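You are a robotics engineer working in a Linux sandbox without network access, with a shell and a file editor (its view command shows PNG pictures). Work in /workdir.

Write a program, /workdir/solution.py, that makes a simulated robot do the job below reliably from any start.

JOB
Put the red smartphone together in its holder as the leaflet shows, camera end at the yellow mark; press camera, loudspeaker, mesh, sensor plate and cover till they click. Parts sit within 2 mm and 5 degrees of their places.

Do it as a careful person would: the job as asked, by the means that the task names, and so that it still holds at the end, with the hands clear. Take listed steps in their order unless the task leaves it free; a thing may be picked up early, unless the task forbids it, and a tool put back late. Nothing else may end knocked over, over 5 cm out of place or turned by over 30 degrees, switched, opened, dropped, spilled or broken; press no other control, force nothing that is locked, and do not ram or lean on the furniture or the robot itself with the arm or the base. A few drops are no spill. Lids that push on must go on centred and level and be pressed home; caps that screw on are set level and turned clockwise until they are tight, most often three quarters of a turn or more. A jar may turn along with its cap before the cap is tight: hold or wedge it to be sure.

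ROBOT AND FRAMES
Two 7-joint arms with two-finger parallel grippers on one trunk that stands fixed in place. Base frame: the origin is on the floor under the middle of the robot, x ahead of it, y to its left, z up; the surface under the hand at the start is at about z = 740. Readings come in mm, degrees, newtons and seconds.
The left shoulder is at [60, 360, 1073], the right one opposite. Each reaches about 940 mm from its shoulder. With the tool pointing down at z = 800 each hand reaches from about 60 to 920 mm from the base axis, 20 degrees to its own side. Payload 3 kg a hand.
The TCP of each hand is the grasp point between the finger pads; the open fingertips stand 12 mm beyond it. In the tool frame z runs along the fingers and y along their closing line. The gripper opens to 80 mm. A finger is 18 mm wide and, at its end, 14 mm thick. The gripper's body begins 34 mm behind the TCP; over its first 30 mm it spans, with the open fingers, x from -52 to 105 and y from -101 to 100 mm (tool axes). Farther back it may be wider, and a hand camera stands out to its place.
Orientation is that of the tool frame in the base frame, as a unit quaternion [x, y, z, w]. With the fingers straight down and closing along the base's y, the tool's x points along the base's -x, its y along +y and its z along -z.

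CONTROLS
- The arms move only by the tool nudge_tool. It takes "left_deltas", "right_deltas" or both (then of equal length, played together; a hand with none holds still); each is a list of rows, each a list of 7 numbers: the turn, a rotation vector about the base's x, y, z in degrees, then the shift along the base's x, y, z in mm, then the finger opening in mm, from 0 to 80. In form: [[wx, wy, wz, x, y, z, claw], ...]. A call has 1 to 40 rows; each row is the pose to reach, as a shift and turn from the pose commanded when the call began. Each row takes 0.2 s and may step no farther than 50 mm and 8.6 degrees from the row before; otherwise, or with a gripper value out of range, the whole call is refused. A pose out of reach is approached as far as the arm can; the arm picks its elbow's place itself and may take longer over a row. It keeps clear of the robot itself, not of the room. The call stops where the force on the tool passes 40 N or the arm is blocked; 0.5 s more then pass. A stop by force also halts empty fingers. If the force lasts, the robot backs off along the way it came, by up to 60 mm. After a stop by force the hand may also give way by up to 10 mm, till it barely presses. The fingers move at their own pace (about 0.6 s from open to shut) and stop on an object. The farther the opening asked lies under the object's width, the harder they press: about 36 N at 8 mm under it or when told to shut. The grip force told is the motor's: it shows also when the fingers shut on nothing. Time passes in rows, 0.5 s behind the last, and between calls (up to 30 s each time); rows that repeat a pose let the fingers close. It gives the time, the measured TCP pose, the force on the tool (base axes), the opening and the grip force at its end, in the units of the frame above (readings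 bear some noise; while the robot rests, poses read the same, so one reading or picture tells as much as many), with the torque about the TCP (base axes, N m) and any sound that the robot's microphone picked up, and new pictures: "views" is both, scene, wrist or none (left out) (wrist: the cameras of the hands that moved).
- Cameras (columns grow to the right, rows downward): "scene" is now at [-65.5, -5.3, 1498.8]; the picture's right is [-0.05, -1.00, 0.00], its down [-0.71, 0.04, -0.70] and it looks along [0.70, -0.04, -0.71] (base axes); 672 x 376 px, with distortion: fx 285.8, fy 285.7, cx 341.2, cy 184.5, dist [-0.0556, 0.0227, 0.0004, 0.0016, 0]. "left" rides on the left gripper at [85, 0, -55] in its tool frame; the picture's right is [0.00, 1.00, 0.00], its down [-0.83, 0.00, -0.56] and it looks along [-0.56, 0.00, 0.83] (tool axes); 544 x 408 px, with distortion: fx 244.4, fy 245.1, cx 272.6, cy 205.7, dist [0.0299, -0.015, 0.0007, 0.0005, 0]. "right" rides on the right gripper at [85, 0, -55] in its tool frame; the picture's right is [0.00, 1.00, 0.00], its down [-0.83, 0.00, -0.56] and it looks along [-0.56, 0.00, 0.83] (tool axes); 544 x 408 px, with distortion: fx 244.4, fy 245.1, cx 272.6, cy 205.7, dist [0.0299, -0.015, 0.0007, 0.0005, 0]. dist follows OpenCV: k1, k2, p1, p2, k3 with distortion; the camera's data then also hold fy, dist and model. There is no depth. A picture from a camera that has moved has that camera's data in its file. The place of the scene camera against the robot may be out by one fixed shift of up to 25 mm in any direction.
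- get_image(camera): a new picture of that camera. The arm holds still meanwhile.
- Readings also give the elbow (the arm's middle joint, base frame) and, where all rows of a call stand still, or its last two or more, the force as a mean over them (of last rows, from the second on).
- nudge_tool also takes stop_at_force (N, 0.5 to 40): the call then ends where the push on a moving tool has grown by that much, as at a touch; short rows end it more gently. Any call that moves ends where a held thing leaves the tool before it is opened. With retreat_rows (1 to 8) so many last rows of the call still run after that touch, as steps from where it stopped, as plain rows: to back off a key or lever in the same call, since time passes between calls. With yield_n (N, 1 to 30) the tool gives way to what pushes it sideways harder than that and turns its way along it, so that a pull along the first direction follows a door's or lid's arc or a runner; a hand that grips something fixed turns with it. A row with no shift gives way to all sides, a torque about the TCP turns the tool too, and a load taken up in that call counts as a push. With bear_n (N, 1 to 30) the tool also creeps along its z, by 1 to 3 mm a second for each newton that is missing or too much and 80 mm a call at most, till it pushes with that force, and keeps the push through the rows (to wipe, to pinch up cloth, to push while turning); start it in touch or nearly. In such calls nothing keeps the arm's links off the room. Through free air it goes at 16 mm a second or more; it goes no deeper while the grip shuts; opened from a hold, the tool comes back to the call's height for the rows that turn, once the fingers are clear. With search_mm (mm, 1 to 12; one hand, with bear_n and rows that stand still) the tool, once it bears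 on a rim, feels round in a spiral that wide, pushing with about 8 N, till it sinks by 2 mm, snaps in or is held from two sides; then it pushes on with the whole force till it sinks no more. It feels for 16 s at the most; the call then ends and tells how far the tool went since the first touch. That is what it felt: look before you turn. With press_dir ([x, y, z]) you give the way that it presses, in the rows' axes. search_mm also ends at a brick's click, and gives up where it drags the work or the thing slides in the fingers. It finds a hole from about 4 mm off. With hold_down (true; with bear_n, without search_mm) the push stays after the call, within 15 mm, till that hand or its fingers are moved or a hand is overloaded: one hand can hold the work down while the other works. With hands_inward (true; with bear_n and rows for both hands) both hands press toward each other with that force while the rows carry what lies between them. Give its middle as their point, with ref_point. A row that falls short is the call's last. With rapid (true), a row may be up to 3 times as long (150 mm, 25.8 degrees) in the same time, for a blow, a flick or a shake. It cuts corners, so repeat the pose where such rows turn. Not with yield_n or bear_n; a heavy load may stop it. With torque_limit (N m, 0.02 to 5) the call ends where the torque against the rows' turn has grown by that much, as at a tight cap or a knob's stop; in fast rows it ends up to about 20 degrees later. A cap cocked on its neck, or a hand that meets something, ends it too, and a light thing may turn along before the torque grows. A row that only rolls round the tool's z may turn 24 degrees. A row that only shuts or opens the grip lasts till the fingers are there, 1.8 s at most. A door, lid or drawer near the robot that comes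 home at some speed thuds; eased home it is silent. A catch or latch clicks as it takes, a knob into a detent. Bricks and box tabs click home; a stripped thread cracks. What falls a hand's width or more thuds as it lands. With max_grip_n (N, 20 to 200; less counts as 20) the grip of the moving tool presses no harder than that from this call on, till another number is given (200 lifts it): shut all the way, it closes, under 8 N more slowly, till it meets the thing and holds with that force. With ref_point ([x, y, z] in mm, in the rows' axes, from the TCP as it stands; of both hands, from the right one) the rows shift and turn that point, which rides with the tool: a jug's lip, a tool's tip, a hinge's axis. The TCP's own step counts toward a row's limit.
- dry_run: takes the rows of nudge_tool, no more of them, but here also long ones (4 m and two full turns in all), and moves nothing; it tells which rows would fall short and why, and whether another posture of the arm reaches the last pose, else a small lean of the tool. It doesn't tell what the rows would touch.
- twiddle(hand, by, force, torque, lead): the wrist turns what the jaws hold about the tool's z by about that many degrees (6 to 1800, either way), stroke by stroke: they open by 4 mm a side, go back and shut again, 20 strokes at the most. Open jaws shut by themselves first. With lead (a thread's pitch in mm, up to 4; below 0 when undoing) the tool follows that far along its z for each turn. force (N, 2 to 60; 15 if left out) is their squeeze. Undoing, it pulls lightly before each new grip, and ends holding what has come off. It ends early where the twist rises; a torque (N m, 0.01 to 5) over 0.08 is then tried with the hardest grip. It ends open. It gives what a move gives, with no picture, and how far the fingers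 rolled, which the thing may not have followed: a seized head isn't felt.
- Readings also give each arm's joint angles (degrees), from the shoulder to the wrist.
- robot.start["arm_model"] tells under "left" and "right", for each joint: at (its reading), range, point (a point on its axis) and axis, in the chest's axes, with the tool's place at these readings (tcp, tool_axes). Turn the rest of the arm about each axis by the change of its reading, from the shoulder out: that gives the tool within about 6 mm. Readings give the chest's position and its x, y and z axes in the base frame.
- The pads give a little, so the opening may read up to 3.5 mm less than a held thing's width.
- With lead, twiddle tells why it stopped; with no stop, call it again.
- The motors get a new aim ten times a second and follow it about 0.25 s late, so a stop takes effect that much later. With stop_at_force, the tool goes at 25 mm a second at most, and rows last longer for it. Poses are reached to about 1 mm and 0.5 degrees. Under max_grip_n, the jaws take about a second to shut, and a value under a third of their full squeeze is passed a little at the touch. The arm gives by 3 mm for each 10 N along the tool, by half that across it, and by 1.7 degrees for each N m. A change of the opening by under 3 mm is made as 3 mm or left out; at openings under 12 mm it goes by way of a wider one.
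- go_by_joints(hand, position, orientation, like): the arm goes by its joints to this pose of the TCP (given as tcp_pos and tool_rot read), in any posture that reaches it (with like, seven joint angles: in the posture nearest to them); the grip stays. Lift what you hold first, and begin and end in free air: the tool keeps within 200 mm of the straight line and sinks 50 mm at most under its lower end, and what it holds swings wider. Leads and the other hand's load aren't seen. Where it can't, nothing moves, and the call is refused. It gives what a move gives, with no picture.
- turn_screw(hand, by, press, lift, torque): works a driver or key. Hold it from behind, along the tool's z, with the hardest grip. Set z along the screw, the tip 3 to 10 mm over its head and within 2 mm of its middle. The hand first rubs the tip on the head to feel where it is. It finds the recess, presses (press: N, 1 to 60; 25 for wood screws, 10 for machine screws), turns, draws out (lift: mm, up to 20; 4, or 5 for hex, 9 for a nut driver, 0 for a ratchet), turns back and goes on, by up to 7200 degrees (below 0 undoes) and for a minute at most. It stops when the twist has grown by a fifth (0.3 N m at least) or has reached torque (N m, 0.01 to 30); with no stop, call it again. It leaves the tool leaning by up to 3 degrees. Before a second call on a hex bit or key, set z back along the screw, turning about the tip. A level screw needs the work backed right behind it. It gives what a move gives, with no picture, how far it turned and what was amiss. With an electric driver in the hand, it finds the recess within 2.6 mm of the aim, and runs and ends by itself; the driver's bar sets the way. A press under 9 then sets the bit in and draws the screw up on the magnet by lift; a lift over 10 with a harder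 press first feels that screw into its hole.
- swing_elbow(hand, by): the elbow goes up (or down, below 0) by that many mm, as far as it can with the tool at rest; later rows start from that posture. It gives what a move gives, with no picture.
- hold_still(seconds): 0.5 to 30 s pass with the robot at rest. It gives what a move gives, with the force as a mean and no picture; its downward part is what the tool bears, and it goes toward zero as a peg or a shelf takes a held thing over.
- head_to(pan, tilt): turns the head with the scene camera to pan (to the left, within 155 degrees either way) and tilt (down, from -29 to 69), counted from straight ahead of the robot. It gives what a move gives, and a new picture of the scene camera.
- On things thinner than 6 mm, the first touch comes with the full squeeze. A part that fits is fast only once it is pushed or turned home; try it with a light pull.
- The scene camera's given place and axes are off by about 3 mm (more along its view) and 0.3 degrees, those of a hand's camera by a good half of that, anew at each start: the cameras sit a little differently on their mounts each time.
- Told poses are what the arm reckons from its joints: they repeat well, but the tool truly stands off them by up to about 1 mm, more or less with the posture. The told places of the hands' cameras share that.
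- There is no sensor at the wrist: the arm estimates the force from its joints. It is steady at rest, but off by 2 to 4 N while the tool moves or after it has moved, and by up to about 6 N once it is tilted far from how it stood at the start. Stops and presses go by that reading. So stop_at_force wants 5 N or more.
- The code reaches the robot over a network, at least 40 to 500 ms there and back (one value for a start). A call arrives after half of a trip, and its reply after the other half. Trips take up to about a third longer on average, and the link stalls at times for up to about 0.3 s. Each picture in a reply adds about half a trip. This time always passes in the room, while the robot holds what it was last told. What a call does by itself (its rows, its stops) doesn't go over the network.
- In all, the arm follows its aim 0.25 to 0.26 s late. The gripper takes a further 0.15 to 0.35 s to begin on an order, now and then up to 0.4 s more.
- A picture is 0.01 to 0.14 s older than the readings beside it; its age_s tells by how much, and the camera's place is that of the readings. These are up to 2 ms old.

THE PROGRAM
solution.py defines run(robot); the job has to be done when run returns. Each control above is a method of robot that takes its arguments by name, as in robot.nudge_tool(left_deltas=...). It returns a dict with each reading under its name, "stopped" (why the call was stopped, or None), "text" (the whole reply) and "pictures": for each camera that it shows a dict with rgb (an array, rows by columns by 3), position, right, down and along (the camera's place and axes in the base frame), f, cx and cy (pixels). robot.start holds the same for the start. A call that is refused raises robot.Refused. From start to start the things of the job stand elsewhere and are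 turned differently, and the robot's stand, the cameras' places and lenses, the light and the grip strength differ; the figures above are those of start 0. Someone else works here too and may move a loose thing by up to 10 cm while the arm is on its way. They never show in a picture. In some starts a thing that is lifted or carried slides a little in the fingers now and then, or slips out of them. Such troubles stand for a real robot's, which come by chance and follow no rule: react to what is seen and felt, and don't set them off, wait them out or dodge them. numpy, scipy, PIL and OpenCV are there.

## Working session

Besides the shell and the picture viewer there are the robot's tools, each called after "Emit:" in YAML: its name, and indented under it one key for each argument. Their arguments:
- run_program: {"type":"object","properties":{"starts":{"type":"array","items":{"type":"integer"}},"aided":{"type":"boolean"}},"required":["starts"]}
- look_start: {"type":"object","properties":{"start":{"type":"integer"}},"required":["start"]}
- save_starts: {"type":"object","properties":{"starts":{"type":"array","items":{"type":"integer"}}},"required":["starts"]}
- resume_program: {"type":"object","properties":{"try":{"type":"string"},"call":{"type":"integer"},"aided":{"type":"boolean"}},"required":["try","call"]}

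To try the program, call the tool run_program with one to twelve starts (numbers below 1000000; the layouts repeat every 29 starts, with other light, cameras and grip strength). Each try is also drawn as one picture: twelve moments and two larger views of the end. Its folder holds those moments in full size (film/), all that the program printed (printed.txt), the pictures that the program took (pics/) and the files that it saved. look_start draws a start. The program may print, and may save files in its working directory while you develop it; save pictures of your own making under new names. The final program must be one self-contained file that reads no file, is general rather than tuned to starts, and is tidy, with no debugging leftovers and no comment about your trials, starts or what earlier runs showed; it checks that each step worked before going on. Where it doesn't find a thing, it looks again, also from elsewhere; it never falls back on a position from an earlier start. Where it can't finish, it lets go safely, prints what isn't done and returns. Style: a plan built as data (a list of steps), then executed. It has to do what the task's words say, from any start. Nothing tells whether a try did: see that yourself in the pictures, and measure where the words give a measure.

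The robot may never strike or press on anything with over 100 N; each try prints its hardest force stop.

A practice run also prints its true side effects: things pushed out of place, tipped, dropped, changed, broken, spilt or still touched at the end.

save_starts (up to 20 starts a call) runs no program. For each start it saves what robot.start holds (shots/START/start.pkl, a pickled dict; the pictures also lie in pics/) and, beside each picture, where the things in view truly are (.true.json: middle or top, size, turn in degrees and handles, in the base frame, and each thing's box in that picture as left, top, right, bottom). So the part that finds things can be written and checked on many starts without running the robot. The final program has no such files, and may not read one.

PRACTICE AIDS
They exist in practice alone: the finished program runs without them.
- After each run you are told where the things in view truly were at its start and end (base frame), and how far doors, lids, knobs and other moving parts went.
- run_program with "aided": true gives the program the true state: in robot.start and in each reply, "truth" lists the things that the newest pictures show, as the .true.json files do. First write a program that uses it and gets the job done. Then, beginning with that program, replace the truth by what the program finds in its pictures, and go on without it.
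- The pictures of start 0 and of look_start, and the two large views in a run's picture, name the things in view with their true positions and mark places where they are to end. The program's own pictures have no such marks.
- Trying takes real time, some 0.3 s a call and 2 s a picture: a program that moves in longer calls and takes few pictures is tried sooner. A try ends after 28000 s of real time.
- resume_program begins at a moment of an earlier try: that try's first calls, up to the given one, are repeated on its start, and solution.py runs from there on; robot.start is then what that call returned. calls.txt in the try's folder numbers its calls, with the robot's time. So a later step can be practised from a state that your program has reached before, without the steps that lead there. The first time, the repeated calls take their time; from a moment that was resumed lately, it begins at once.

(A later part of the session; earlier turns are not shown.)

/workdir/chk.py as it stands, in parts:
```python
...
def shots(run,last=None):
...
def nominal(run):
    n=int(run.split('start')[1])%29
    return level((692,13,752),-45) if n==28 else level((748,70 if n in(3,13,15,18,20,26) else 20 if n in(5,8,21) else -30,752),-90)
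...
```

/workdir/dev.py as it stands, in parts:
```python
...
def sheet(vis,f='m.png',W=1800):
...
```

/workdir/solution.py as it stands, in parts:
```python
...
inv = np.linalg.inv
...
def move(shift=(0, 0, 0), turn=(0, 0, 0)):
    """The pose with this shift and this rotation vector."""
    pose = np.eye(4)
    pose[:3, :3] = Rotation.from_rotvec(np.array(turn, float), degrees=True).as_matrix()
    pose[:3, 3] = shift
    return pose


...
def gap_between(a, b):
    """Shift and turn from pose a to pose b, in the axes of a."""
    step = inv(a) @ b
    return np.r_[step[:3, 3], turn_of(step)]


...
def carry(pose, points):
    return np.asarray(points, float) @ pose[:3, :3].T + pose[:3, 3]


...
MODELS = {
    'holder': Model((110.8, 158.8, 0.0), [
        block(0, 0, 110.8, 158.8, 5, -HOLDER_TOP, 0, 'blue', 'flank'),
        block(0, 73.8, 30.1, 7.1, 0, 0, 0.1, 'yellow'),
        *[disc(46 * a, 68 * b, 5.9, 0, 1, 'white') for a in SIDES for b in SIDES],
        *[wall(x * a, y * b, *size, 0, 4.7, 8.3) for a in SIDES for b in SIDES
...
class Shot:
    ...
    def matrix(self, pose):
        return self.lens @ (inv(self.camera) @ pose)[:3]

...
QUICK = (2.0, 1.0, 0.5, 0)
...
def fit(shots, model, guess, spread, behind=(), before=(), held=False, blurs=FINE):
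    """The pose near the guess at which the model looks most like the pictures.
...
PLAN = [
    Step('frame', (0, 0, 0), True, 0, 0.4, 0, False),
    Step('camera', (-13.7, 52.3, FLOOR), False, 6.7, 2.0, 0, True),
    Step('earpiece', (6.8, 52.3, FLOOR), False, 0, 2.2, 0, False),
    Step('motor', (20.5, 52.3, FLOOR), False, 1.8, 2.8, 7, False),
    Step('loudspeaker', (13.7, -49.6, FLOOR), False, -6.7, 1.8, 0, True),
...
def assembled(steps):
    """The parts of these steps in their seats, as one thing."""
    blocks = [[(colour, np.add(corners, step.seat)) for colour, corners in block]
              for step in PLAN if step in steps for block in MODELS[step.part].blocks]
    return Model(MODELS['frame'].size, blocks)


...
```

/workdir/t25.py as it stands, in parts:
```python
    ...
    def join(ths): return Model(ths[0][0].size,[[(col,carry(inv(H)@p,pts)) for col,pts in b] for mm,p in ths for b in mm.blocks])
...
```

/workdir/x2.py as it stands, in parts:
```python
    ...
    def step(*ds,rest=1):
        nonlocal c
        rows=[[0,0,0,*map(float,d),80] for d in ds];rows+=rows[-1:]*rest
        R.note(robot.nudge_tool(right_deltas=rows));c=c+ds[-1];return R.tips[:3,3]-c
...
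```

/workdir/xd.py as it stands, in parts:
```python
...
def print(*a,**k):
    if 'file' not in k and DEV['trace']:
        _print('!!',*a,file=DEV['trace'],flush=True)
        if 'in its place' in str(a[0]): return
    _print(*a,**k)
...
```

```bash
cd /workdir && python chk.py 049; cmp solution.py old/final_v5.py && cmp solution.py runs/049_start195/solution.py && echo same; grep -n "#" solution.py | grep -i "start [0-9]\|trial\|tried\|run [0-9]\|debug\|earlier" ; grep -n "print(" solution.py; sed -n 1,16p solution.py
```

```text
offsets mm/deg: ['camera', 'earpiece', 'motor', 'loudspeaker', 'mesh', 'port board', 'sensor plate', 'battery']
049_start184 6 0.4/0 0.3/1 0.7/2 0.4/0 0.0/0 0.0/1 0.0/0 0.2/0
049_start185 6 0.5/1 0.1/0 0.3/0 0.4/0 0.1/0 0.4/0 0.1/1 0.0/0
049_start186 6 0.3/0 0.4/0 0.4/1 0.3/0 0.4/0 0.1/1 0.1/0 0.3/0
049_start187 6 0.3/0 0.1/0 0.3/1 0.1/1 0.2/0 0.1/0 0.3/0 0.2/0
049_start188 6 0.8/1 0.5/3 0.4/1 0.6/1 0.1/1 0.2/0 0.0/1 0.3/0
049_start189 6 0.8/8 0.4/0 0.3/2 0.5/1 0.1/0 0.6/0 0.1/1 0.2/0
049_start190 6 0.3/0 0.2/0 0.6/1 0.5/1 0.2/1 0.2/0 0.2/1 0.0/0
049_start191 6 0.3/0 0.3/1 0.3/2 0.4/0 0.1/0 0.3/0 0.5/0 0.2/0
049_start192 6 0.6/4 0.3/0 0.3/1 0.3/0 0.1/2 0.5/0 0.1/1 0.2/0
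049_start193 6 0.2/1 0.5/0 0.2/0 0.1/1 0.2/0 0.2/1 0.3/0 0.1/0
049_start194 6 0.4/0 0.6/0 0.9/0 0.2/0 0.2/0 0.3/0 0.3/0 0.1/0
049_start195 6 0.2/1 0.4/1 0.4/3 0.1/0 0.1/0 0.2/0 0.1/0 0.2/0
same
1553:                print(f'{step.part}: {trouble}; trying again')
1576:            print(f'{step.part}: in its place')
1578:        print(f"Stopped: {reason}. Not done: {', '.join(step.part for step in PLAN if step not in job.seated)}.")
"""Assemble the red smartphone in its holder, in the order of the leaflet.

Every thing is known as a small 3-D model. A thing is found by drawing its model
into the hand camera's picture and moving it till drawing and picture agree. Each
part is measured where it lies, again in the fingers over its place, and once more
after it has been let go.

Units are mm, degrees and newtons; poses are 4 x 4 matrices in the base frame.
A thing's own axes: y toward the phone's camera end, x to the right of that, z up
from its foot.
"""
import re
from collections import namedtuple
from contextlib import suppress
from functools import cache, cached_property
from itertools import product
```

View /workdir/m.png

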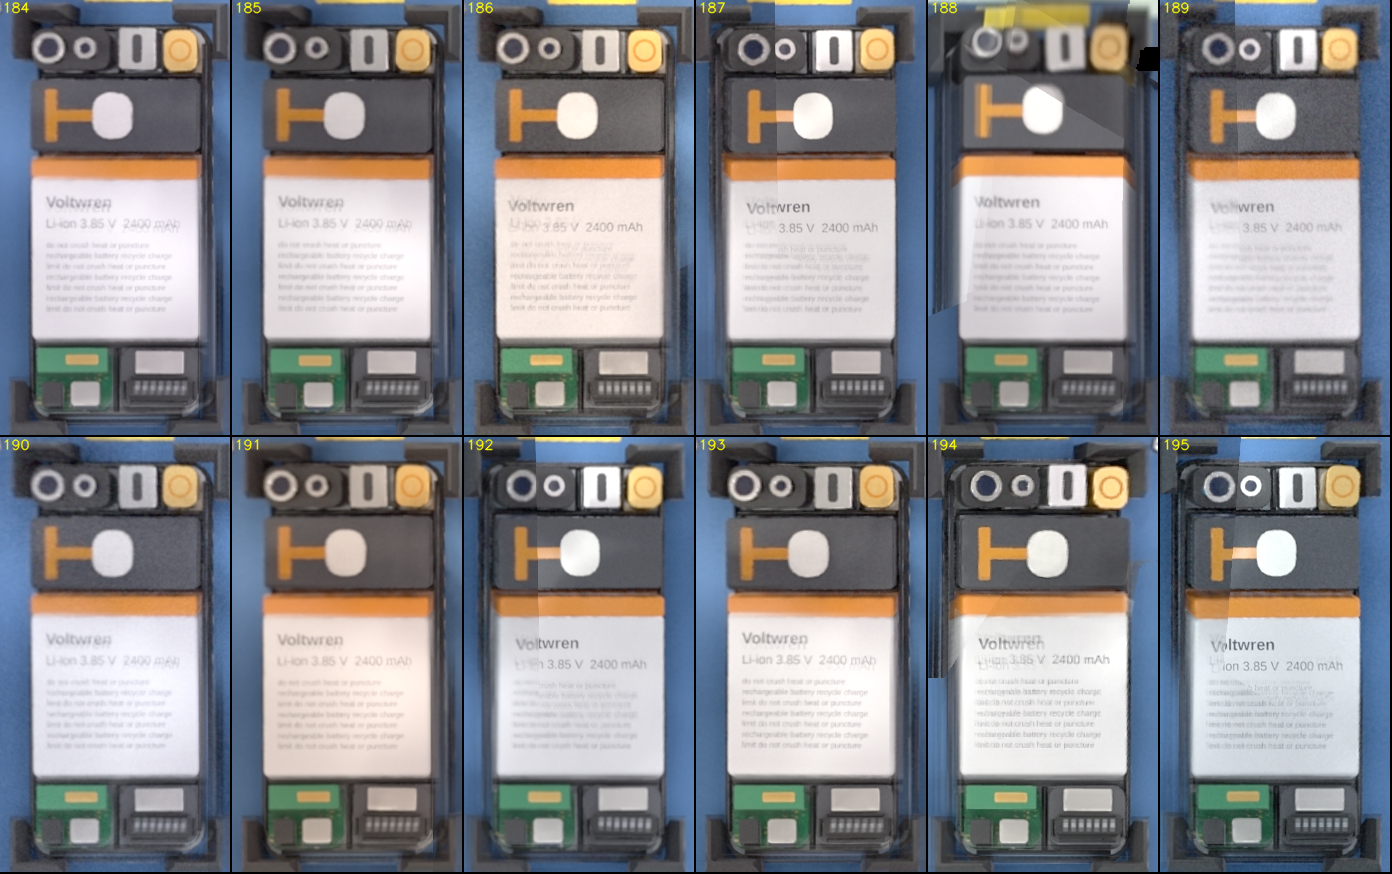

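View /workdir/runs/049_start191/film.png

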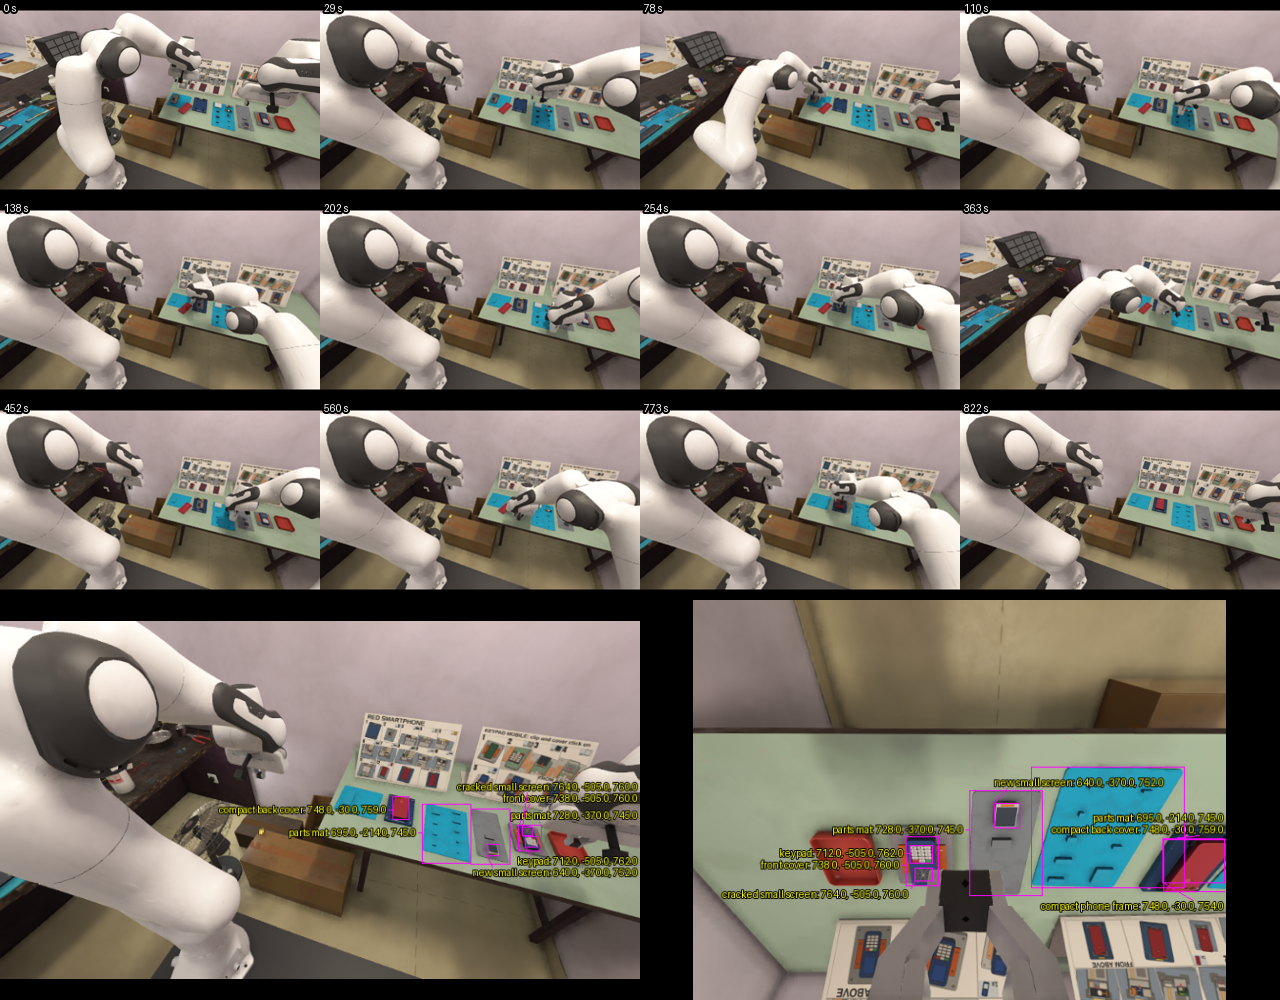

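```bash
cd /workdir && cmp solution.py old/final_v5.py && echo same && cat chk.py && cat t46.py && ls -d */049_start189 049_start189 2>/dev/null
```

```text
same
"""contact sheet: the open phone just before the cover, seen from above; offsets of the parts from their seats"""
from dev import *
import json
from PIL import Image
_s=pickle.load(open('shots/0/start.pkl','rb'))
class R: start=_s
MOUNT=Arm(R,'left',[]).mount
def pic(f):
    d=json.load(open(f));d['rgb']=np.array(Image.open(f[:-4]+'png').convert('RGB'));return d
def shots(run,last=None):
    out=[]
    for f in [f for f in sorted(glob.glob(run+'/pics/*.json')) if 'true' not in f and 'scene' not in f][-(last or 999):]:
        d=pic(f);cam=told_camera(d)
        if out and np.abs(out[-1][1].camera-cam).max()<0.2: continue
        s=Shot(d,cam,cam@inv(MOUNT),60)
        for g in(42,80): s.clear=s.clear&Shot(d,cam,cam@inv(MOUNT),g).clear
        out.append((f,s))
    return out
def nominal(run):
    n=int(run.split('start')[1])%29
    return level((692,13,752),-45) if n==28 else level((748,70 if n in(3,13,15,18,20,26) else 20 if n in(5,8,21) else -30,752),-90)
if __name__=='__main__':
    vis=[];full=assembled(frozenset(PLAN[:-1]));sc=3.2
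    print('offsets mm/deg:',[s.part for s in PLAN[1:-1] if s.part!='main board'])
    for run in sorted(sum((glob.glob(f'runs/{a}*') for a in sys.argv[1:]),[])):
        H=nominal(run);good=[]
        for f,s in shots(run,70):
            c=carry(inv(H),s.camera[:3,3])
            if abs(c[0])<100 and -140<c[1]<60 and 70<c[2]<170:
                r=fit([s],full,H,[4,4,2,0,0,2],[(MODELS['holder'],H)],blurs=(4,3,2,1.4,1,0.5))
                b=fit([s],MODELS['battery'],r.pose@move(PLAN[-2].seat),[1,1,0,0,0,1],[(MODELS['holder'],r.pose),(MODELS['frame'],r.pose)],blurs=(1,)).score
                if r.score>0.2 and b>0.1 and np.abs(gap_between(H,r.pose)).max()<7: good.append((s,r.pose))
        good=good[-6:];A=np.array([[1/sc,0,-36],[0,-1/sc,68],[0,0,1]]);size=(int(72*sc),int(136*sc));num=0;den=1e-9;worst=[]
        for s,p in good:
            M=s.matrix(p@move((0,0,7.5)))[:,[0,1,3]]@A;fl=cv2.INTER_LINEAR|cv2.WARP_INVERSE_MAP
            X,Y=np.meshgrid(np.arange(size[0]),np.arange(size[1]));c=carry(inv(p),s.camera[:3,3])
            w=cv2.warpPerspective(s.clear.astype(np.float32),M,size,flags=fl)*(1e4/((X/sc-36-c[0])**2+(68-Y/sc-c[1])**2+c[2]**2))**12
            num=num+cv2.warpPerspective(s.rgb,M,size,flags=fl)*w[...,None];den=den+w[...,None]
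        im=num/den;im=(255*np.clip(im/np.percentile(im,99),0,1)**.65).astype(np.uint8)
        for step in PLAN[1:-1]:
            if step.part=='main board': continue
            m=MODELS[step.part];G=[]
            for s,p in good:
                others=[(MODELS['holder'],p)]+[(MODELS[o.part],p@move(o.seat)) for o in PLAN[:-1] if o is not step and not(o.part=='mesh' and step.part=='loudspeaker')]
                q=fit([s],m,p@move(step.seat),[3,3,0,0,0,6],others,[(MODELS['mesh'],p@move(PLAN[5].seat))]*(step.part=='loudspeaker'),blurs=QUICK)
                G.append((q.score,gap_between(p@move(step.seat),q.pose)))
            sco,g=max(G,key=lambda x:x[0]);worst.append(f'{np.hypot(*g[:2]):.1f}/{abs(g[5]):.0f}'+'?'*int(sco<0.3))
        cv2.putText(im,run.split('start')[1],(2,12),0,.45,(255,255,0),1,cv2.LINE_AA);vis.append(im);print(run[5:],len(good),*worst,flush=True)
    sheet(vis,W=1400)
from chk import *
run=sys.argv[1];a,b=map(int,sys.argv[2:4]);V=[]
for f in sorted(glob.glob(f'runs/{run}/pics/*.json')):
    n=int(os.path.basename(f)[:3])
    if a<=n<=b and 'true' not in f:
        d=pic(f);print(os.path.basename(f)[:5],d.get('time_s'),desc(told_camera(d)@inv(MOUNT)).round().tolist())
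        im=(255*(d['rgb']/255)**.7).astype(np.uint8)[::-1,::-1];im=cv2.resize(im,None,fx=.6,fy=.6,interpolation=cv2.INTER_AREA);cv2.putText(im,str(n),(3,14),0,.5,(255,255,0),1,cv2.LINE_AA);V.append(im)
sheet(V,W=1650)
runs/049_start189
```

```bash
cd /workdir && cat dev.py && ls
```

```text
import pickle,sys,os
os.environ.setdefault('OMP_NUM_THREADS','1');os.environ.setdefault('OPENBLAS_NUM_THREADS','1')
import glob
for f in sorted(glob.glob('/workdir/src/[a-e]*.py')): exec(compile(open(f).read(),f,'exec'))
np.set_printoptions(precision=2,suppress=True,linewidth=200)
def load(f):
    d=pickle.load(open(glob.glob(f)[0],'rb'));s=Shot.__new__(Shot);s.__dict__.update(d);s.rgb=s.rgb.astype(np.float32)
    for k in('clear','open_view'): setattr(s,k,np.unpackbits(d[k])[:s.rgb[...,0].size].reshape(s.rgb.shape[:2])>0)
    return s
def desc(T): return np.r_[T[:3,3],Rotation.from_matrix(T[:3,:3]).as_euler('xyz',degrees=True)].round(2)
def overlay(shot,items,sc=3,box=None,g=1.0,pad=14,mask=None,text=None):
    P=[p for m,T in items for p in faces(shot,m,T)]
    if box is None:
        A=np.vstack([p for _,p in faces(shot,*items[-1])]);lo=np.maximum(A.min(0)-pad,0).astype(int);hi=np.minimum(A.max(0)+pad,shot.rgb.shape[1::-1]).astype(int);box=(*lo,*hi)
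    x0,y0,x1,y1=box
    src=shot.rgb*g
    if mask is not None: src=src*(0.5+0.5*mask[...,None])
    im=cv2.resize((255*np.clip(src[y0:y1,x0:x1]/255,0,1)**.7).astype(np.uint8),None,fx=sc,fy=sc,interpolation=cv2.INTER_CUBIC)
    for _,p in P:
        h=cv2.convexHull(p)[:,0];cv2.polylines(im,[np.clip(((h-[x0,y0]+.5)*sc-.5)*16,-1e6,1e6).astype(np.int32)],True,(0,255,0),1,cv2.LINE_AA,4)
    if shot.tips is not None: im=im[::-1,::-1].copy()
    if text: cv2.putText(im,text,(3,14),0,.5,(255,255,0),1,cv2.LINE_AA)
    return im
def sheet(vis,f='m.png',W=1800):
    rows=[];cur=[]
    for v in vis:
        v=v[:,:W]
        if sum(c.shape[1]+2 for c in cur)+v.shape[1]>W: rows.append(cur);cur=[]
        cur.append(v)
    rows.append(cur);out=[]
    W=max(sum(c.shape[1]+2 for c in r) for r in rows)
    for r in rows:
        h=max(c.shape[0] for c in r);im=np.zeros((h+2,W,3),np.uint8);x=0
        for c in r: im[:c.shape[0],x:x+c.shape[1]]=c;x+=c.shape[1]+2
        out.append(im)
    cv2.imwrite(f,np.vstack(out)[...,::-1])
Ml.npy
Mr.npy
a1.py
after.txt
aside.py
base.py
before.txt
cases.py
chk.py
chk119.py
dev.py
devhooks.py
e1.py
e2.py
e3.py
e4.py
f.sh
fin.py
g.sh
geo.py
h.sh
holders.pkl
k.sh
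lay.py
m.png
m2.png
mk.sh
mont.py
old
p1.py
p10.py
p11.py
p12.py
p13.py
p2.py
p3.py
p4.py
p5.py
p6.py
p7.py
p8.py
p9.py
pics
r1.pkl
r2.pkl
runs
shots
show.py
side.pkl
solution.py
src
st.py
st2.py
start0
sub.py
t1.py
t10.py
t11.py
t12.py
t13.py
t14.py
t15.py
t16.py
t17.py
t18.py
t19.py
t2.py
t20.py
t21.py
t22.py
t23.py
t24.py
t25.py
t26.py
t27.py
t28.py
t29.py
t3.py
t30.py
t31.py
t32.py
t33.py
t34.py
t35.py
t36.py
t37.py
t38.py
t39.py
t4.py
t40.py
t41.py
t42.py
t43.py
t44.py
t45.py
t46.py
t47.py
t48.py
t49.py
t5.py
t50.py
t51.py
t52.py
t53.py
t54.py
t54h.py
t55.py
t56.py
t6.py
t7.py
t8.py
t9.py
tab.py
top.py
v1.py
v119.py
v2.py
v3.py
v4.py
v5.py
vs.py
x1.py
x2.py
x3.py
x4.py
x5.py
x6.py
x7.py
x8.py
xc.py
xd.py
xf.py
xg.py
xh.py
xm.py
xn.py
xp.py
```

```bash
cd /workdir && cat runs/049_start189/printed.txt | head -40; head -c 3500 runs/049_start189/calls.txt; ls runs/049_start189 ; ls runs/049_start189/pics | wc -l; grep -n "^PLAN" -A 16 solution.py
```

```text
frame: in its place
camera: in its place
earpiece: in its place
motor: in its place
loudspeaker: in its place
mesh: in its place
port board: in its place
main board: in its place
sensor plate: in its place
battery: in its place
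cover: in its place
1 2.0 s nudge_tool
2 4.2 s nudge_tool
3 7.4 s nudge_tool
4 10.0 s nudge_tool
5 11.3 s nudge_tool
6 14.7 s nudge_tool
7 18.3 s nudge_tool
8 20.4 s nudge_tool
9 22.5 s nudge_tool
10 24.3 s nudge_tool
11 25.9 s nudge_tool
12 27.7 s nudge_tool
13 31.2 s nudge_tool
14 33.8 s nudge_tool
15 35.5 s nudge_tool
16 37.0 s nudge_tool
17 38.7 s nudge_tool
18 53.7 s nudge_tool
19 56.6 s nudge_tool
20 59.2 s nudge_tool
21 61.2 s nudge_tool
22 62.5 s nudge_tool
23 64.9 s nudge_tool
24 66.5 s nudge_tool
25 69.9 s nudge_tool
26 72.5 s nudge_tool
27 73.8 s nudge_tool
28 75.0 s nudge_tool
29 76.2 s nudge_tool
30 77.5 s nudge_tool
31 79.5 s nudge_tool
32 80.7 s nudge_tool
33 81.8 s nudge_tool
34 83.8 s nudge_tool
35 91.7 s nudge_tool
36 93.7 s nudge_tool
37 95.5 s nudge_tool
38 97.7 s nudge_tool
39 100.4 s nudge_tool
40 101.7 s nudge_tool
41 104.8 s nudge_tool
42 106.5 s nudge_tool
43 107.8 s nudge_tool
44 109.0 s nudge_tool
45 110.2 s nudge_tool
46 111.5 s nudge_tool
47 113.3 s nudge_tool
48 114.3 s nudge_tool
49 115.6 s nudge_tool
50 117.4 s nudge_tool
51 124.2 s nudge_tool
52 125.2 s nudge_tool
53 127.9 s nudge_tool
54 129.3 s nudge_tool
55 130.8 s nudge_tool
56 134.6 s nudge_tool
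57 136.2 s nudge_tool
58 137.8 s nudge_tool
59 139.9 s nudge_tool
60 142.5 s nudge_tool
61 143.8 s nudge_tool
62 147.3 s nudge_tool
63 149.1 s nudge_tool
64 150.3 s nudge_tool
65 151.6 s nudge_tool
66 154.0 s nudge_tool
67 155.1 s nudge_tool
68 156.4 s nudge_tool
69 158.2 s nudge_tool
70 162.9 s nudge_tool
71 164.5 s nudge_tool
72 166.1 s nudge_tool
73 167.9 s nudge_tool
74 170.4 s nudge_tool
75 171.7 s nudge_tool
76 175.5 s nudge_tool
77 177.5 s nudge_tool
78 178.8 s nudge_tool
79 180.0 s nudge_tool
80 181.2 s nudge_tool
81 183.1 s nudge_tool
82 184.3 s nudge_tool
83 186.2 s nudge_tool
84 188.1 s nudge_tool
85 192.2 s nudge_tool
86 194.4 s nudge_tool
87 196.0 s nudge_tool
88 198.0 s nudge_tool
89 199.2 s nudge_tool
90 200.5 s nudge_tool
91 202.8 s nudge_tool
92 204.1 s nudge_tool
93 206.5 s nudge_tool
94 208.5 s nudge_tool
95 209.8 s nudge_tool
96 211.0 s nudge_tool
97 212.3 s nudge_tool
98 213.5 s nudge_tool
99 215.3 s nudge_tool
100 216.4 s nudge_tool
101 217.7 s nudge_tool
102 219.9 s nudge_tool
103 226.3 s nudge_tool
104 227.3 s nudge_tool
105 230.0 s nudge_tool
106 231.4 s nudge_tool
107 233.0 s nudge_tool
108 236.7 s nudge_tool
109 238.2 s nudge_tool
110 239.9 s nudge_tool
111 242.0 s nudge_tool
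112 244.2 s nudge_tool
113 245.7 s nudge_tool
114 248.3 s nudge_tool
115 250.4 s nudge_tool
116 251.7 s nudge_tool
117 252.9 s nudge_tool
118 253.9 s nudge_tool
119 255.8 s nudge_tool
120 256.9 s nudge_tool
121 258.1 s nudge_tool
122 259.9 s nudge_tool
123 266.1 s nudge_tool
124 267.1 s nudge_tool
125 269.7 s nudge_tool
126 271.2 s nudge_tool
127 272.6 s nudge_tool
128 276.1 s nudge_tool
129 279.9 s nudge_tool
130 281.7 s nudge_tool
131 283.3 s nudge_tool
132 285.1 s nudge_tool
133 286.4 s nudge_tool
134 289.0 s nudge_tool
135 290.4 s nudge_tool
136 293.8 s nudge_tool
137 295.9 s nudge_tool
138 297.1 s nudge_tool
139 299.4 s nudge_tool
140 300.4 s nudge_tool
141 302.4 s nudge_tool
142 305.1 s nudge_tool
143 311.4 s nudge_tool
144 313.2 s nudge_tool
145 315.0 s nudge_tool
146 317.1 s nudge_tool
147 318.4 s nudge_tool
148 321.0 s nudge_tool
149 322.3 s nudge_tool
150 325.8 s nudge_tool
151 327.8 s nudge_tool
152 329.0 s nudge_tool
153 330.0 s nudge_tool
154 331.3 s nudge_tool
155 333.3 s nudge_tool
156 334.3 s nudge_tool
157 339.8 s nudge_tool
158 341.5 s nudge_tool
159 344.9 s nudcalls.txt
film
film.png
pics
printed.txt
solution.py
180
772:PLAN = [
773-    Step('frame', (0, 0, 0), True, 0, 0.4, 0, False),
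774-    Step('camera', (-13.7, 52.3, FLOOR), False, 6.7, 2.0, 0, True),
775-    Step('earpiece', (6.8, 52.3, FLOOR), False, 0, 2.2, 0, False),
776-    Step('motor', (20.5, 52.3, FLOOR), False, 1.8, 2.8, 7, False),
777-    Step('loudspeaker', (13.7, -49.6, FLOOR), False, -6.7, 1.8, 0, True),
778-    Step('mesh', (13.7, -53.75, FLOOR + 4), False, -3, 1.2, 0, True),
779-    Step('port board', (-13.4, -49.6, FLOOR), False, 6, 1.8, 0, False),
780-    Step('main board', (0, 32.1, FLOOR), True, 0, 1.6, 0, False),
781-    Step('sensor plate', (0, 32.1, FLOOR + 3.6), True, 0, -0.8, 0, True),
782-    Step('battery', (0, -9.7, FLOOR), True, 0, 2.5, 0, False),
783-    Step('cover', (0, 0, 1.6), True, 0, 4.2, 0, True),
784-]
785-FRAME, COVER = PLAN[0], PLAN[-1]
786-LOOSE_UNDER_COVER = ('earpiece', 'motor', 'port board', 'battery')
787-
788-LOWEST_EDGE = 8.8           # of a leaning finger, from its middle
```

```bash
cd /workdir && cat > t57.py <<'EOF'
"""camera part in every near picture after it was placed"""
from chk import *
run='runs/'+sys.argv[1]
H=nominal(run);V=[]
ci=[i for i,s in enumerate(PLAN) if s.part=='camera'][0];step=PLAN[ci]
base=assembled(frozenset(PLAN[:ci+1]))
for f,s in shots(run):
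    c=carry(inv(H@move(step.seat)),s.camera[:3,3])
    if np.linalg.norm(c)>175 or c[2]<40: continue
    n=int(os.path.basename(f)[:3])
    if n<int(sys.argv[2]): continue
    r=fit([s],base,H,[4,4,2,0,0,2],[(MODELS['holder'],H)],blurs=(4,3,2,1.4,1,0.5))
    if r.score<0.15 or np.abs(gap_between(H,r.pose)).max()>7: continue
    p=r.pose
    others=[(MODELS['holder'],p)]+[(MODELS[o.part],p@move(o.seat)) for o in PLAN[:ci] ]
    try:
        q=fit([s],MODELS['camera'],p@move(step.seat),[3,3,0,0,0,6],others,blurs=QUICK)
    except Exception as e:
        continue
    g=gap_between(p@move(step.seat),q.pose)
    print(n,c.round(),round(r.score,2),round(q.score,2),g.round(1),flush=True)
    if q.score>0.2:
        k=16;A=np.array([[1/k,0,-9],[0,-1/k,9],[0,0,1]])
        top=max(b for b in [0]) 
        M=s.matrix(p@move(step.seat)@move((0,0,float(sys.argv[3]))))[:,[0,1,3]]@A
        im=cv2.warpPerspective(s.rgb,M,(18*k,18*k),flags=cv2.INTER_CUBIC|cv2.WARP_INVERSE_MAP)
        im=(255*np.clip(im/np.percentile(im,99.5),0,1)**.6).astype(np.uint8)
        cv2.putText(im,f'{n} {g[5]:.0f}',(3,14),0,.5,(255,255,0),1,cv2.LINE_AA);V.append((np.linalg.norm(c[:2])+c[2],im))
V.sort(key=lambda x:x[0])
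sheet([v for _,v in V[:12]],W=1760)
EOF
grep -n '"camera"\|'"'camera'" solution.py | head
```

```text
182:    'camera': Model((23.8, 12.8, 4.4), [
774:    Step('camera', (-13.7, 52.3, FLOOR), False, 6.7, 2.0, 0, True),
```

```bash
cd /workdir && sed -n 180,192p solution.py; sed -i 's/k=16;A=np.array(\[\[1\/k,0,-9\],\[0,-1\/k,9\],\[0,0,1\]\])/k=12;A=np.array([[1\/k,0,-18],[0,-1\/k,12],[0,0,1]])/; s/(18\*k,18\*k)/(36*k,24*k)/' t57.py; timeout 550 python t57.py 049_start189 46 4.4
```

```text
        *[pocket_wall(x, 52.1, 2, 15.1) for x in (-0.3, 13.85)],
        pocket_wall(0.3, -49.4, 2, 20.5)]),
    'camera': Model((23.8, 12.8, 4.4), [
        block(0, 0, 23.8, 12.8, 3.5, 0, 4.4, 'black', 'soot'),
        disc(5.5, 0, 6.6, 4.4, 6.6, 'silver', 'flank'), disc(-5.5, 0, 9.4, 4.4, 6.6, 'silver', 'flank'),
        disc(5.5, 0, 3.5, 6.6, 6.6, 'glass'), disc(-5.5, 0, 6.4, 6.6, 6.6, 'glass')]),
    'earpiece': Model((11.4, 12.8, 5.0), [
        block(0, 0, 11.4, 12.8, 1, 0, 5, 'silver', 'flank'),
        block(0, 0, 2.9, 8.9, 1.2, 5, 5, 'soot')], True),
    'motor': Model((10.4, 12.8, 5.0), [
        block(0, 0, 10.4, 12.8, 3.3, 0, 5, 'gold', 'flank'),
        disc(0, 0, 7.2, 5, 5, 'brass'), disc(0, 0, 5.8, 5, 5, 'gold')], True, gloss=0.6),
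    'loudspeaker': Model((24.0, 18.2, 4.0), [
46 [  13. -136.   79.] 0.62 -3.92 [ -0.1   1.7   0.    0.    0.  -10.7]
53 [ 49. -40.  63.] 0.51 0.0 [0. 0. 0. 0. 0. 0.]
55 [-76.  -1.  79.] 0.37 -0.63 [-0.6  0.2  0.   0.   0.  -0.8]
65 [-36.  -8.  90.] 0.74 0.85 [ 0.4  0.2  0.   0.   0.  -1.7]
66 [-79.  -0.  78.] 0.64 0.73 [ 1.2  0.   0.   0.   0.  -1.5]
82 [-62.  -4.  81.] 0.59 0.74 [ 0.  -0.   0.   0.   0.  -1.1]
89 [-10. -12.  89.] 0.71 0.89 [-0.  -0.   0.   0.   0.  -1.1]
90 [-66.  -2.  80.] 0.61 0.73 [ 0.1 -0.1  0.   0.   0.  -1.1]
99 [-46. -10.  82.] 0.65 0.79 [ 0.1 -0.1  0.   0.   0.  -1.3]
107 [  6. -16.  88.] 0.51 0.88 [-0.   0.3  0.   0.   0.  -4.3]
108 [-51. -10.  82.] 0.55 0.79 [ 0.1 -0.   0.   0.   0.  -0.7]
111 [ 33. -97.  78.] 0.79 0.0 [ 0. -0.  0.  0.  0.  0.]
116 [ 32. -97.  63.] 0.74 0.0 [0. 0. 0. 0. 0. 0.]
119 [ -66. -102.   73.] 0.37 0.63 [ 0.2  0.2  0.   0.   0.  -1. ]
128 [  -6. -102.   91.] 0.59 0.0 [-0.  0.  0.  0.  0. -0.]
129 [ -65. -101.   79.] 0.41 0.72 [ 0.1  0.1  0.   0.   0.  -1.4]
143 [ -63. -105.   78.] 0.42 0.58 [ 0.2  0.2  0.   0.   0.  -1.2]
151 [  -3. -106.   94.] 0.62 0.0 [ 0.  0.  0.  0.  0. -0.]
152 [ -61. -106.   79.] 0.41 0.62 [ 0.2  0.2  0.   0.   0.  -1.2]
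168 [  91. -102.   76.] 0.28 0.61 [-0.2  0.2  0.   0.   0.  -1.3]
174 [  40. -109.   89.] 0.6 0.79 [-0.1  0.2  0.   0.   0.  -1.1]
175 [  92. -103.   79.] 0.32 0.63 [-0.2  0.2  0.   0.   0.  -1.5]
184 [ 15.  33. 106.] 0.16 0.79 [-0.   0.1  0.   0.   0.  -0.5]
194 [  8. -65.  86.] 0.36 0.77 [-0.  -0.3  0.   0.   0.  -1.4]
195 [  13. -107.   78.] 0.27 0.6 [ 0.   0.4  0.   0.   0.  -0. ]
213 [  9. -65.  89.] 0.21 0.82 [-0.   0.   0.   0.   0.  -1.2]
214 [  13. -106.   79.] 0.25 0.55 [-0.   0.2  0.   0.   0.  -1.6]
```

View /workdir/m.png

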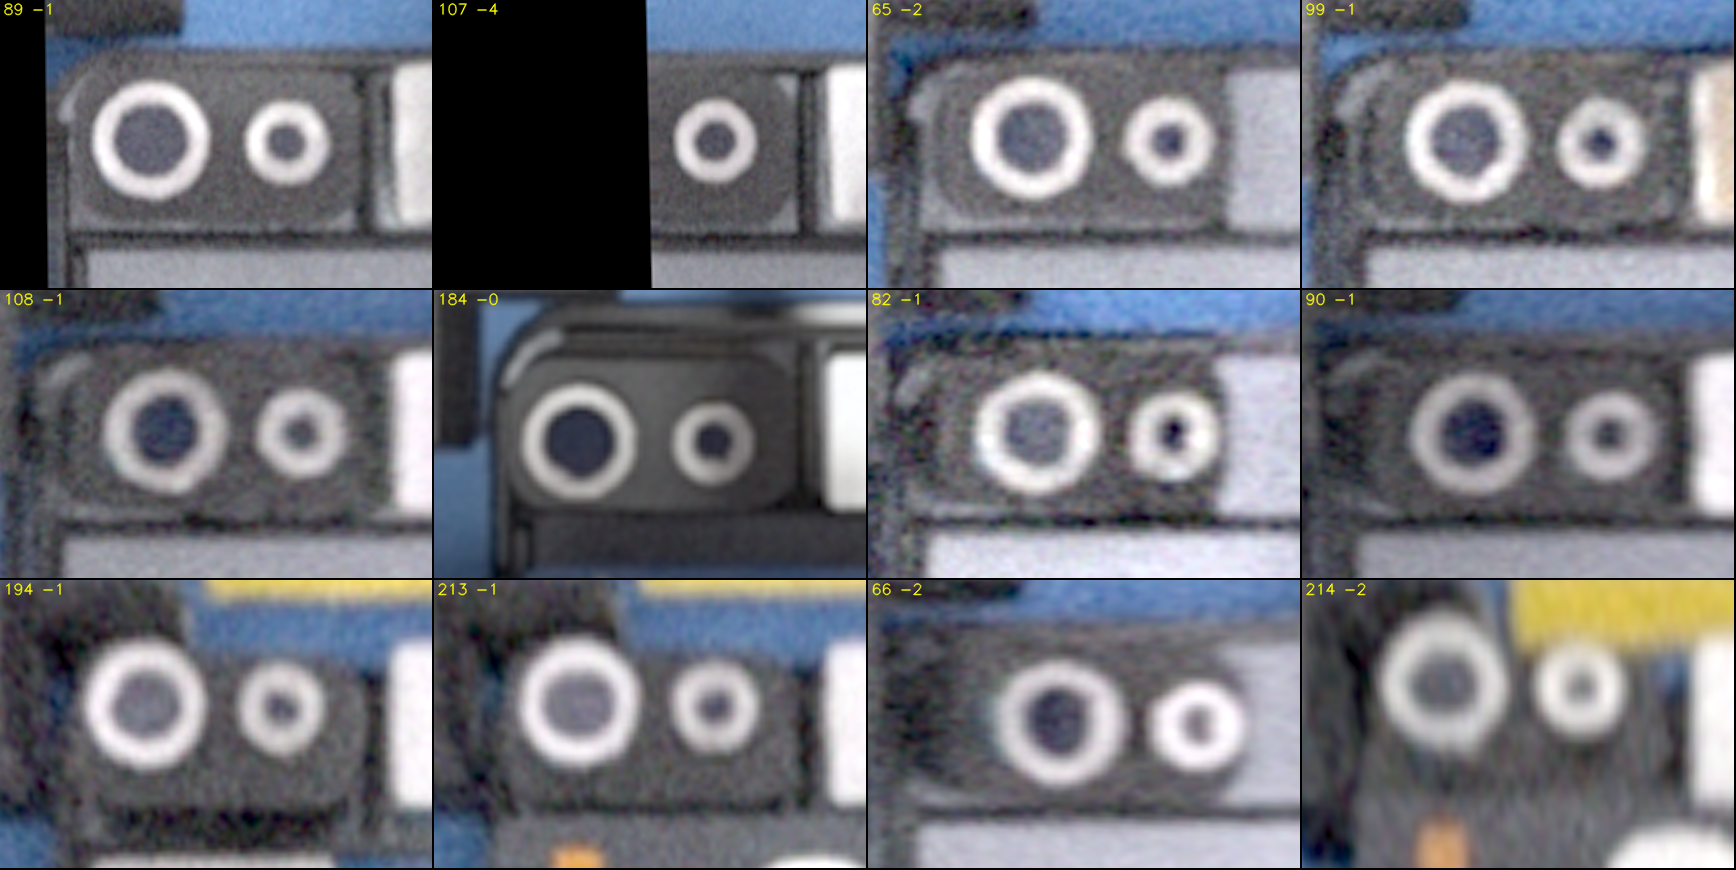

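```bash
cd /workdir && cp m.png m2.png && sed "s/W=1760)/f='m3.png',W=1760)/" t57.py > t58.py && timeout 550 python t58.py 049_start192 46 4.4
```

```text
48 [  13. -135.   88.] 0.68 -3.79 [ 0.1  0.7  0.   0.   0.  -5.4]
49 [  13. -136.   78.] 0.64 -2.85 [-0.2  2.2  0.   0.   0.  -7.3]
61 [-78.  -0.  78.] 0.4 -0.73 [-1.   0.   0.   0.   0.  -0.6]
67 [-36.  -9.  89.] 0.81 0.88 [ 0.4 -0.1  0.   0.   0.   0.2]
68 [-79.   0.  78.] 0.63 0.78 [ 1.3 -0.3  0.   0.   0.  -0. ]
84 [-65.  -3.  78.] 0.61 0.76 [-0.  -0.   0.   0.   0.  -0.2]
93 [ -9. -12.  90.] 0.76 0.92 [-0.   0.   0.   0.   0.  -0.1]
94 [-66.  -2.  79.] 0.63 0.82 [ 0.1 -0.   0.   0.   0.   0. ]
102 [-47.  -9.  81.] 0.71 0.81 [0. 0. 0. 0. 0. 0.]
113 [  7. -16.  90.] 0.55 0.91 [-0.   0.2  0.   0.   0.  -2.8]
114 [-50.  -8.  83.] 0.55 0.83 [0.1 0.  0.  0.  0.  0.1]
122 [ -67. -102.   74.] 0.4 0.68 [ 0.2  0.2  0.   0.   0.  -0.5]
130 [  -5. -102.   92.] 0.64 0.0 [ 0. -0.  0.  0.  0.  0.]
131 [ -66. -102.   79.] 0.43 0.74 [ 0.1  0.2  0.   0.   0.  -0.4]
146 [ -62. -105.   80.] 0.43 0.67 [ 0.1  0.2  0.   0.   0.  -0.1]
153 [  -5. -105.   96.] 0.68 0.0 [0. 0. 0. 0. 0. 0.]
154 [ -62. -105.   78.] 0.42 0.57 [ 0.2  0.3  0.   0.   0.  -0.4]
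169 [  91. -101.   78.] 0.31 0.58 [-0.1  0.1  0.   0.   0.  -0.1]
176 [  39. -111.   89.] 0.61 0.78 [-0.1  0.1  0.   0.   0.  -0.5]
177 [  92. -103.   79.] 0.32 0.59 [-0.1  0.1  0.   0.   0.  -0.6]
195 [  8. -64.  86.] 0.38 0.81 [-0.  -0.3  0.   0.   0.  -0.2]
196 [  13. -105.   79.] 0.23 0.59 [ 0.2 -0.1  0.   0.   0.   0.1]
212 [  8. -64.  90.] 0.24 0.84 [-0.  -0.1  0.   0.   0.  -0.1]
213 [  14. -104.   79.] 0.26 0.56 [ 0.  -0.1  0.   0.   0.  -0.7]
```

```bash
cd /workdir && cat > t59.py <<'EOF'
"""main board before the sensor plate goes on"""
from chk import *
from multiprocessing import Pool
ci=[i for i,s in enumerate(PLAN) if s.part=='main board'][0];step=PLAN[ci]
base=assembled(frozenset(PLAN[:ci+1]))
def one(run):
    H=nominal(run);G=[]
    for f,s in shots(run,95):
        c=carry(inv(H@move(step.seat)),s.camera[:3,3])
        if np.linalg.norm(c)>150 or c[2]<60: continue
        r=fit([s],base,H,[4,4,2,0,0,2],[(MODELS['holder'],H)],blurs=(4,3,2,1.4,1,0.5))
        if r.score<0.25 or np.abs(gap_between(H,r.pose)).max()>7: continue
        p=r.pose
        others=[(MODELS['holder'],p)]+[(MODELS[o.part],p@move(o.seat)) for o in PLAN[:ci]]
        q=fit([s],MODELS['main board'],p@move(step.seat),[3,3,0,0,0,6],others,blurs=QUICK)
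        if q.score>0.3: G.append((q.score,os.path.basename(f)[:3],gap_between(p@move(step.seat),q.pose),s,p))
    G.sort(key=lambda x:-x[0])
    txt=run[5:]+' '+' | '.join(f'{n} {sc:.2f} {np.hypot(*g[:2]):.1f}mm {g[5]:.1f}deg' for sc,n,g,_,_ in G[:3])
    if not G: return txt,None
    s,p=G[0][3:];k=6;A=np.array([[1/k,0,-36],[0,-1/k,22],[0,0,1]])
    M=s.matrix(p@move(step.seat)@move((0,0,3.6)))[:,[0,1,3]]@A
    im=cv2.warpPerspective(s.rgb,M,(72*k,44*k),flags=cv2.INTER_CUBIC|cv2.WARP_INVERSE_MAP)
    im=(255*np.clip(im/np.percentile(im,99.5),0,1)**.6).astype(np.uint8)
    cv2.putText(im,run.split('start')[1],(3,14),0,.5,(255,255,0),1,cv2.LINE_AA)
    return txt,im
if __name__=='__main__':
    with Pool(4) as P: R=P.map(one,sorted(glob.glob('runs/049_start*')))
    for t,_ in R: print(t)
    sheet([i for _,i in R if i is not None],W=1760)
EOF
timeout 570 python t59.py; cmp solution.py runs/049_start189/solution.py && echo "solution.py is the tested file"
```

```text
049_start184 203 0.78 0.1mm -0.0deg | 201 0.64 0.1mm 0.2deg
049_start185 188 0.80 0.3mm 0.2deg | 187 0.64 0.1mm 0.4deg
049_start186 192 0.74 0.4mm -0.3deg | 191 0.63 0.2mm -0.0deg
049_start187 189 0.82 0.3mm 0.1deg | 188 0.59 0.3mm 0.4deg
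049_start188 196 0.77 0.1mm 0.0deg | 195 0.64 0.1mm -0.1deg
049_start189 195 0.75 0.4mm 0.0deg | 194 0.59 0.1mm 0.2deg
049_start190 192 0.72 0.1mm -0.0deg | 191 0.64 0.2mm 0.2deg
049_start191 263 0.76 0.2mm -0.1deg | 262 0.66 0.2mm -0.1deg
049_start192 196 0.81 0.2mm -0.5deg | 195 0.61 0.1mm -0.3deg
049_start193 181 0.71 0.4mm 0.0deg | 180 0.61 0.2mm -0.1deg
049_start194 194 0.67 0.0mm -0.2deg | 193 0.47 0.2mm 0.0deg
049_start195 195 0.77 0.1mm 0.2deg | 194 0.49 0.2mm 0.0deg
solution.py is the tested file
```

View /workdir/m.png

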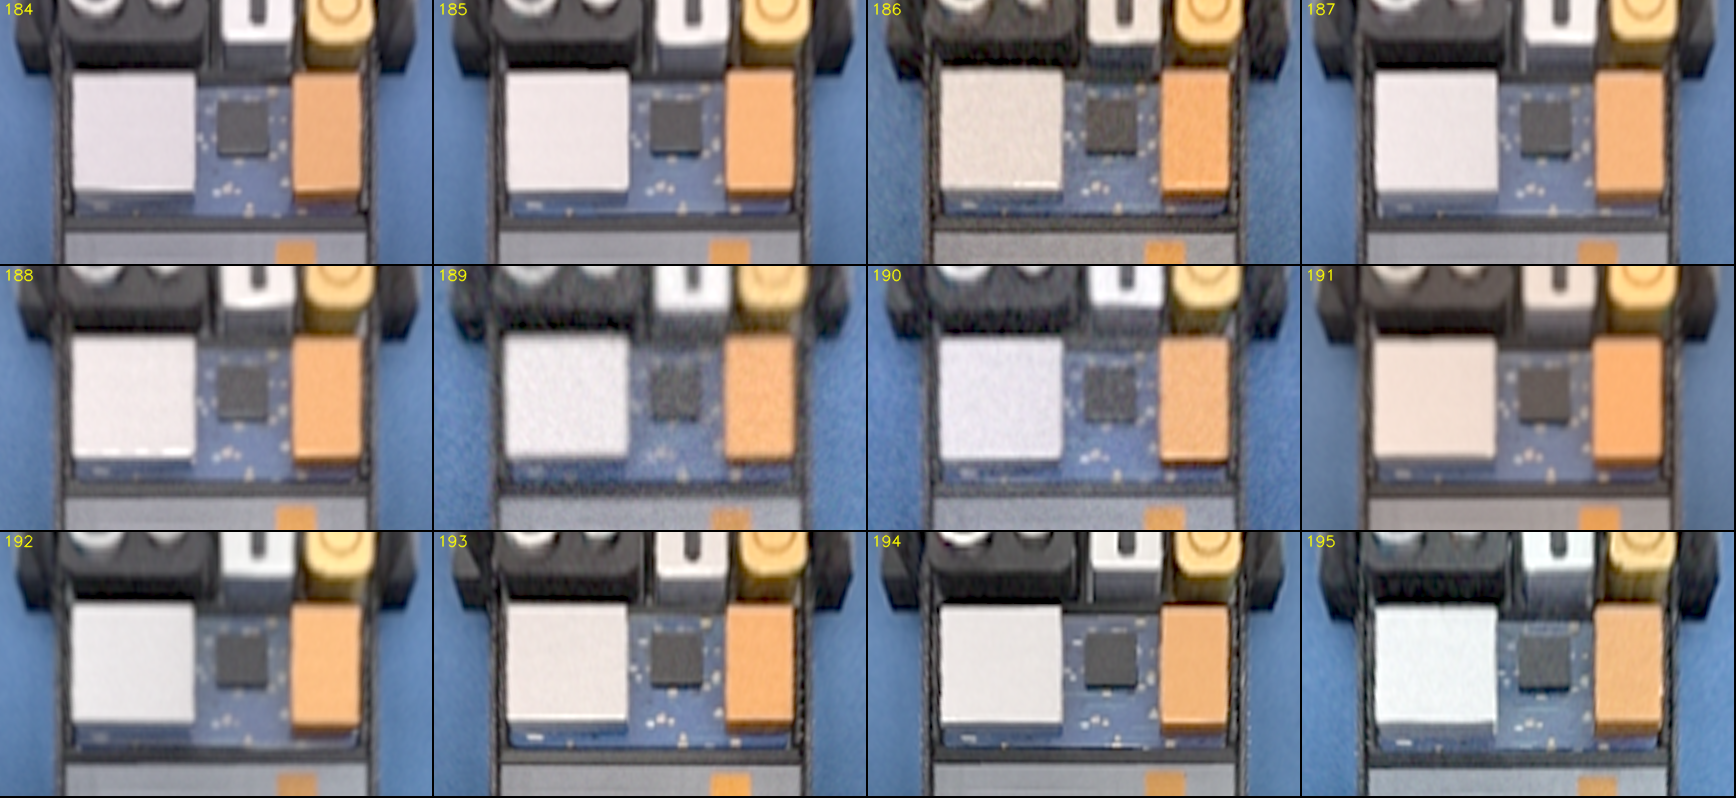

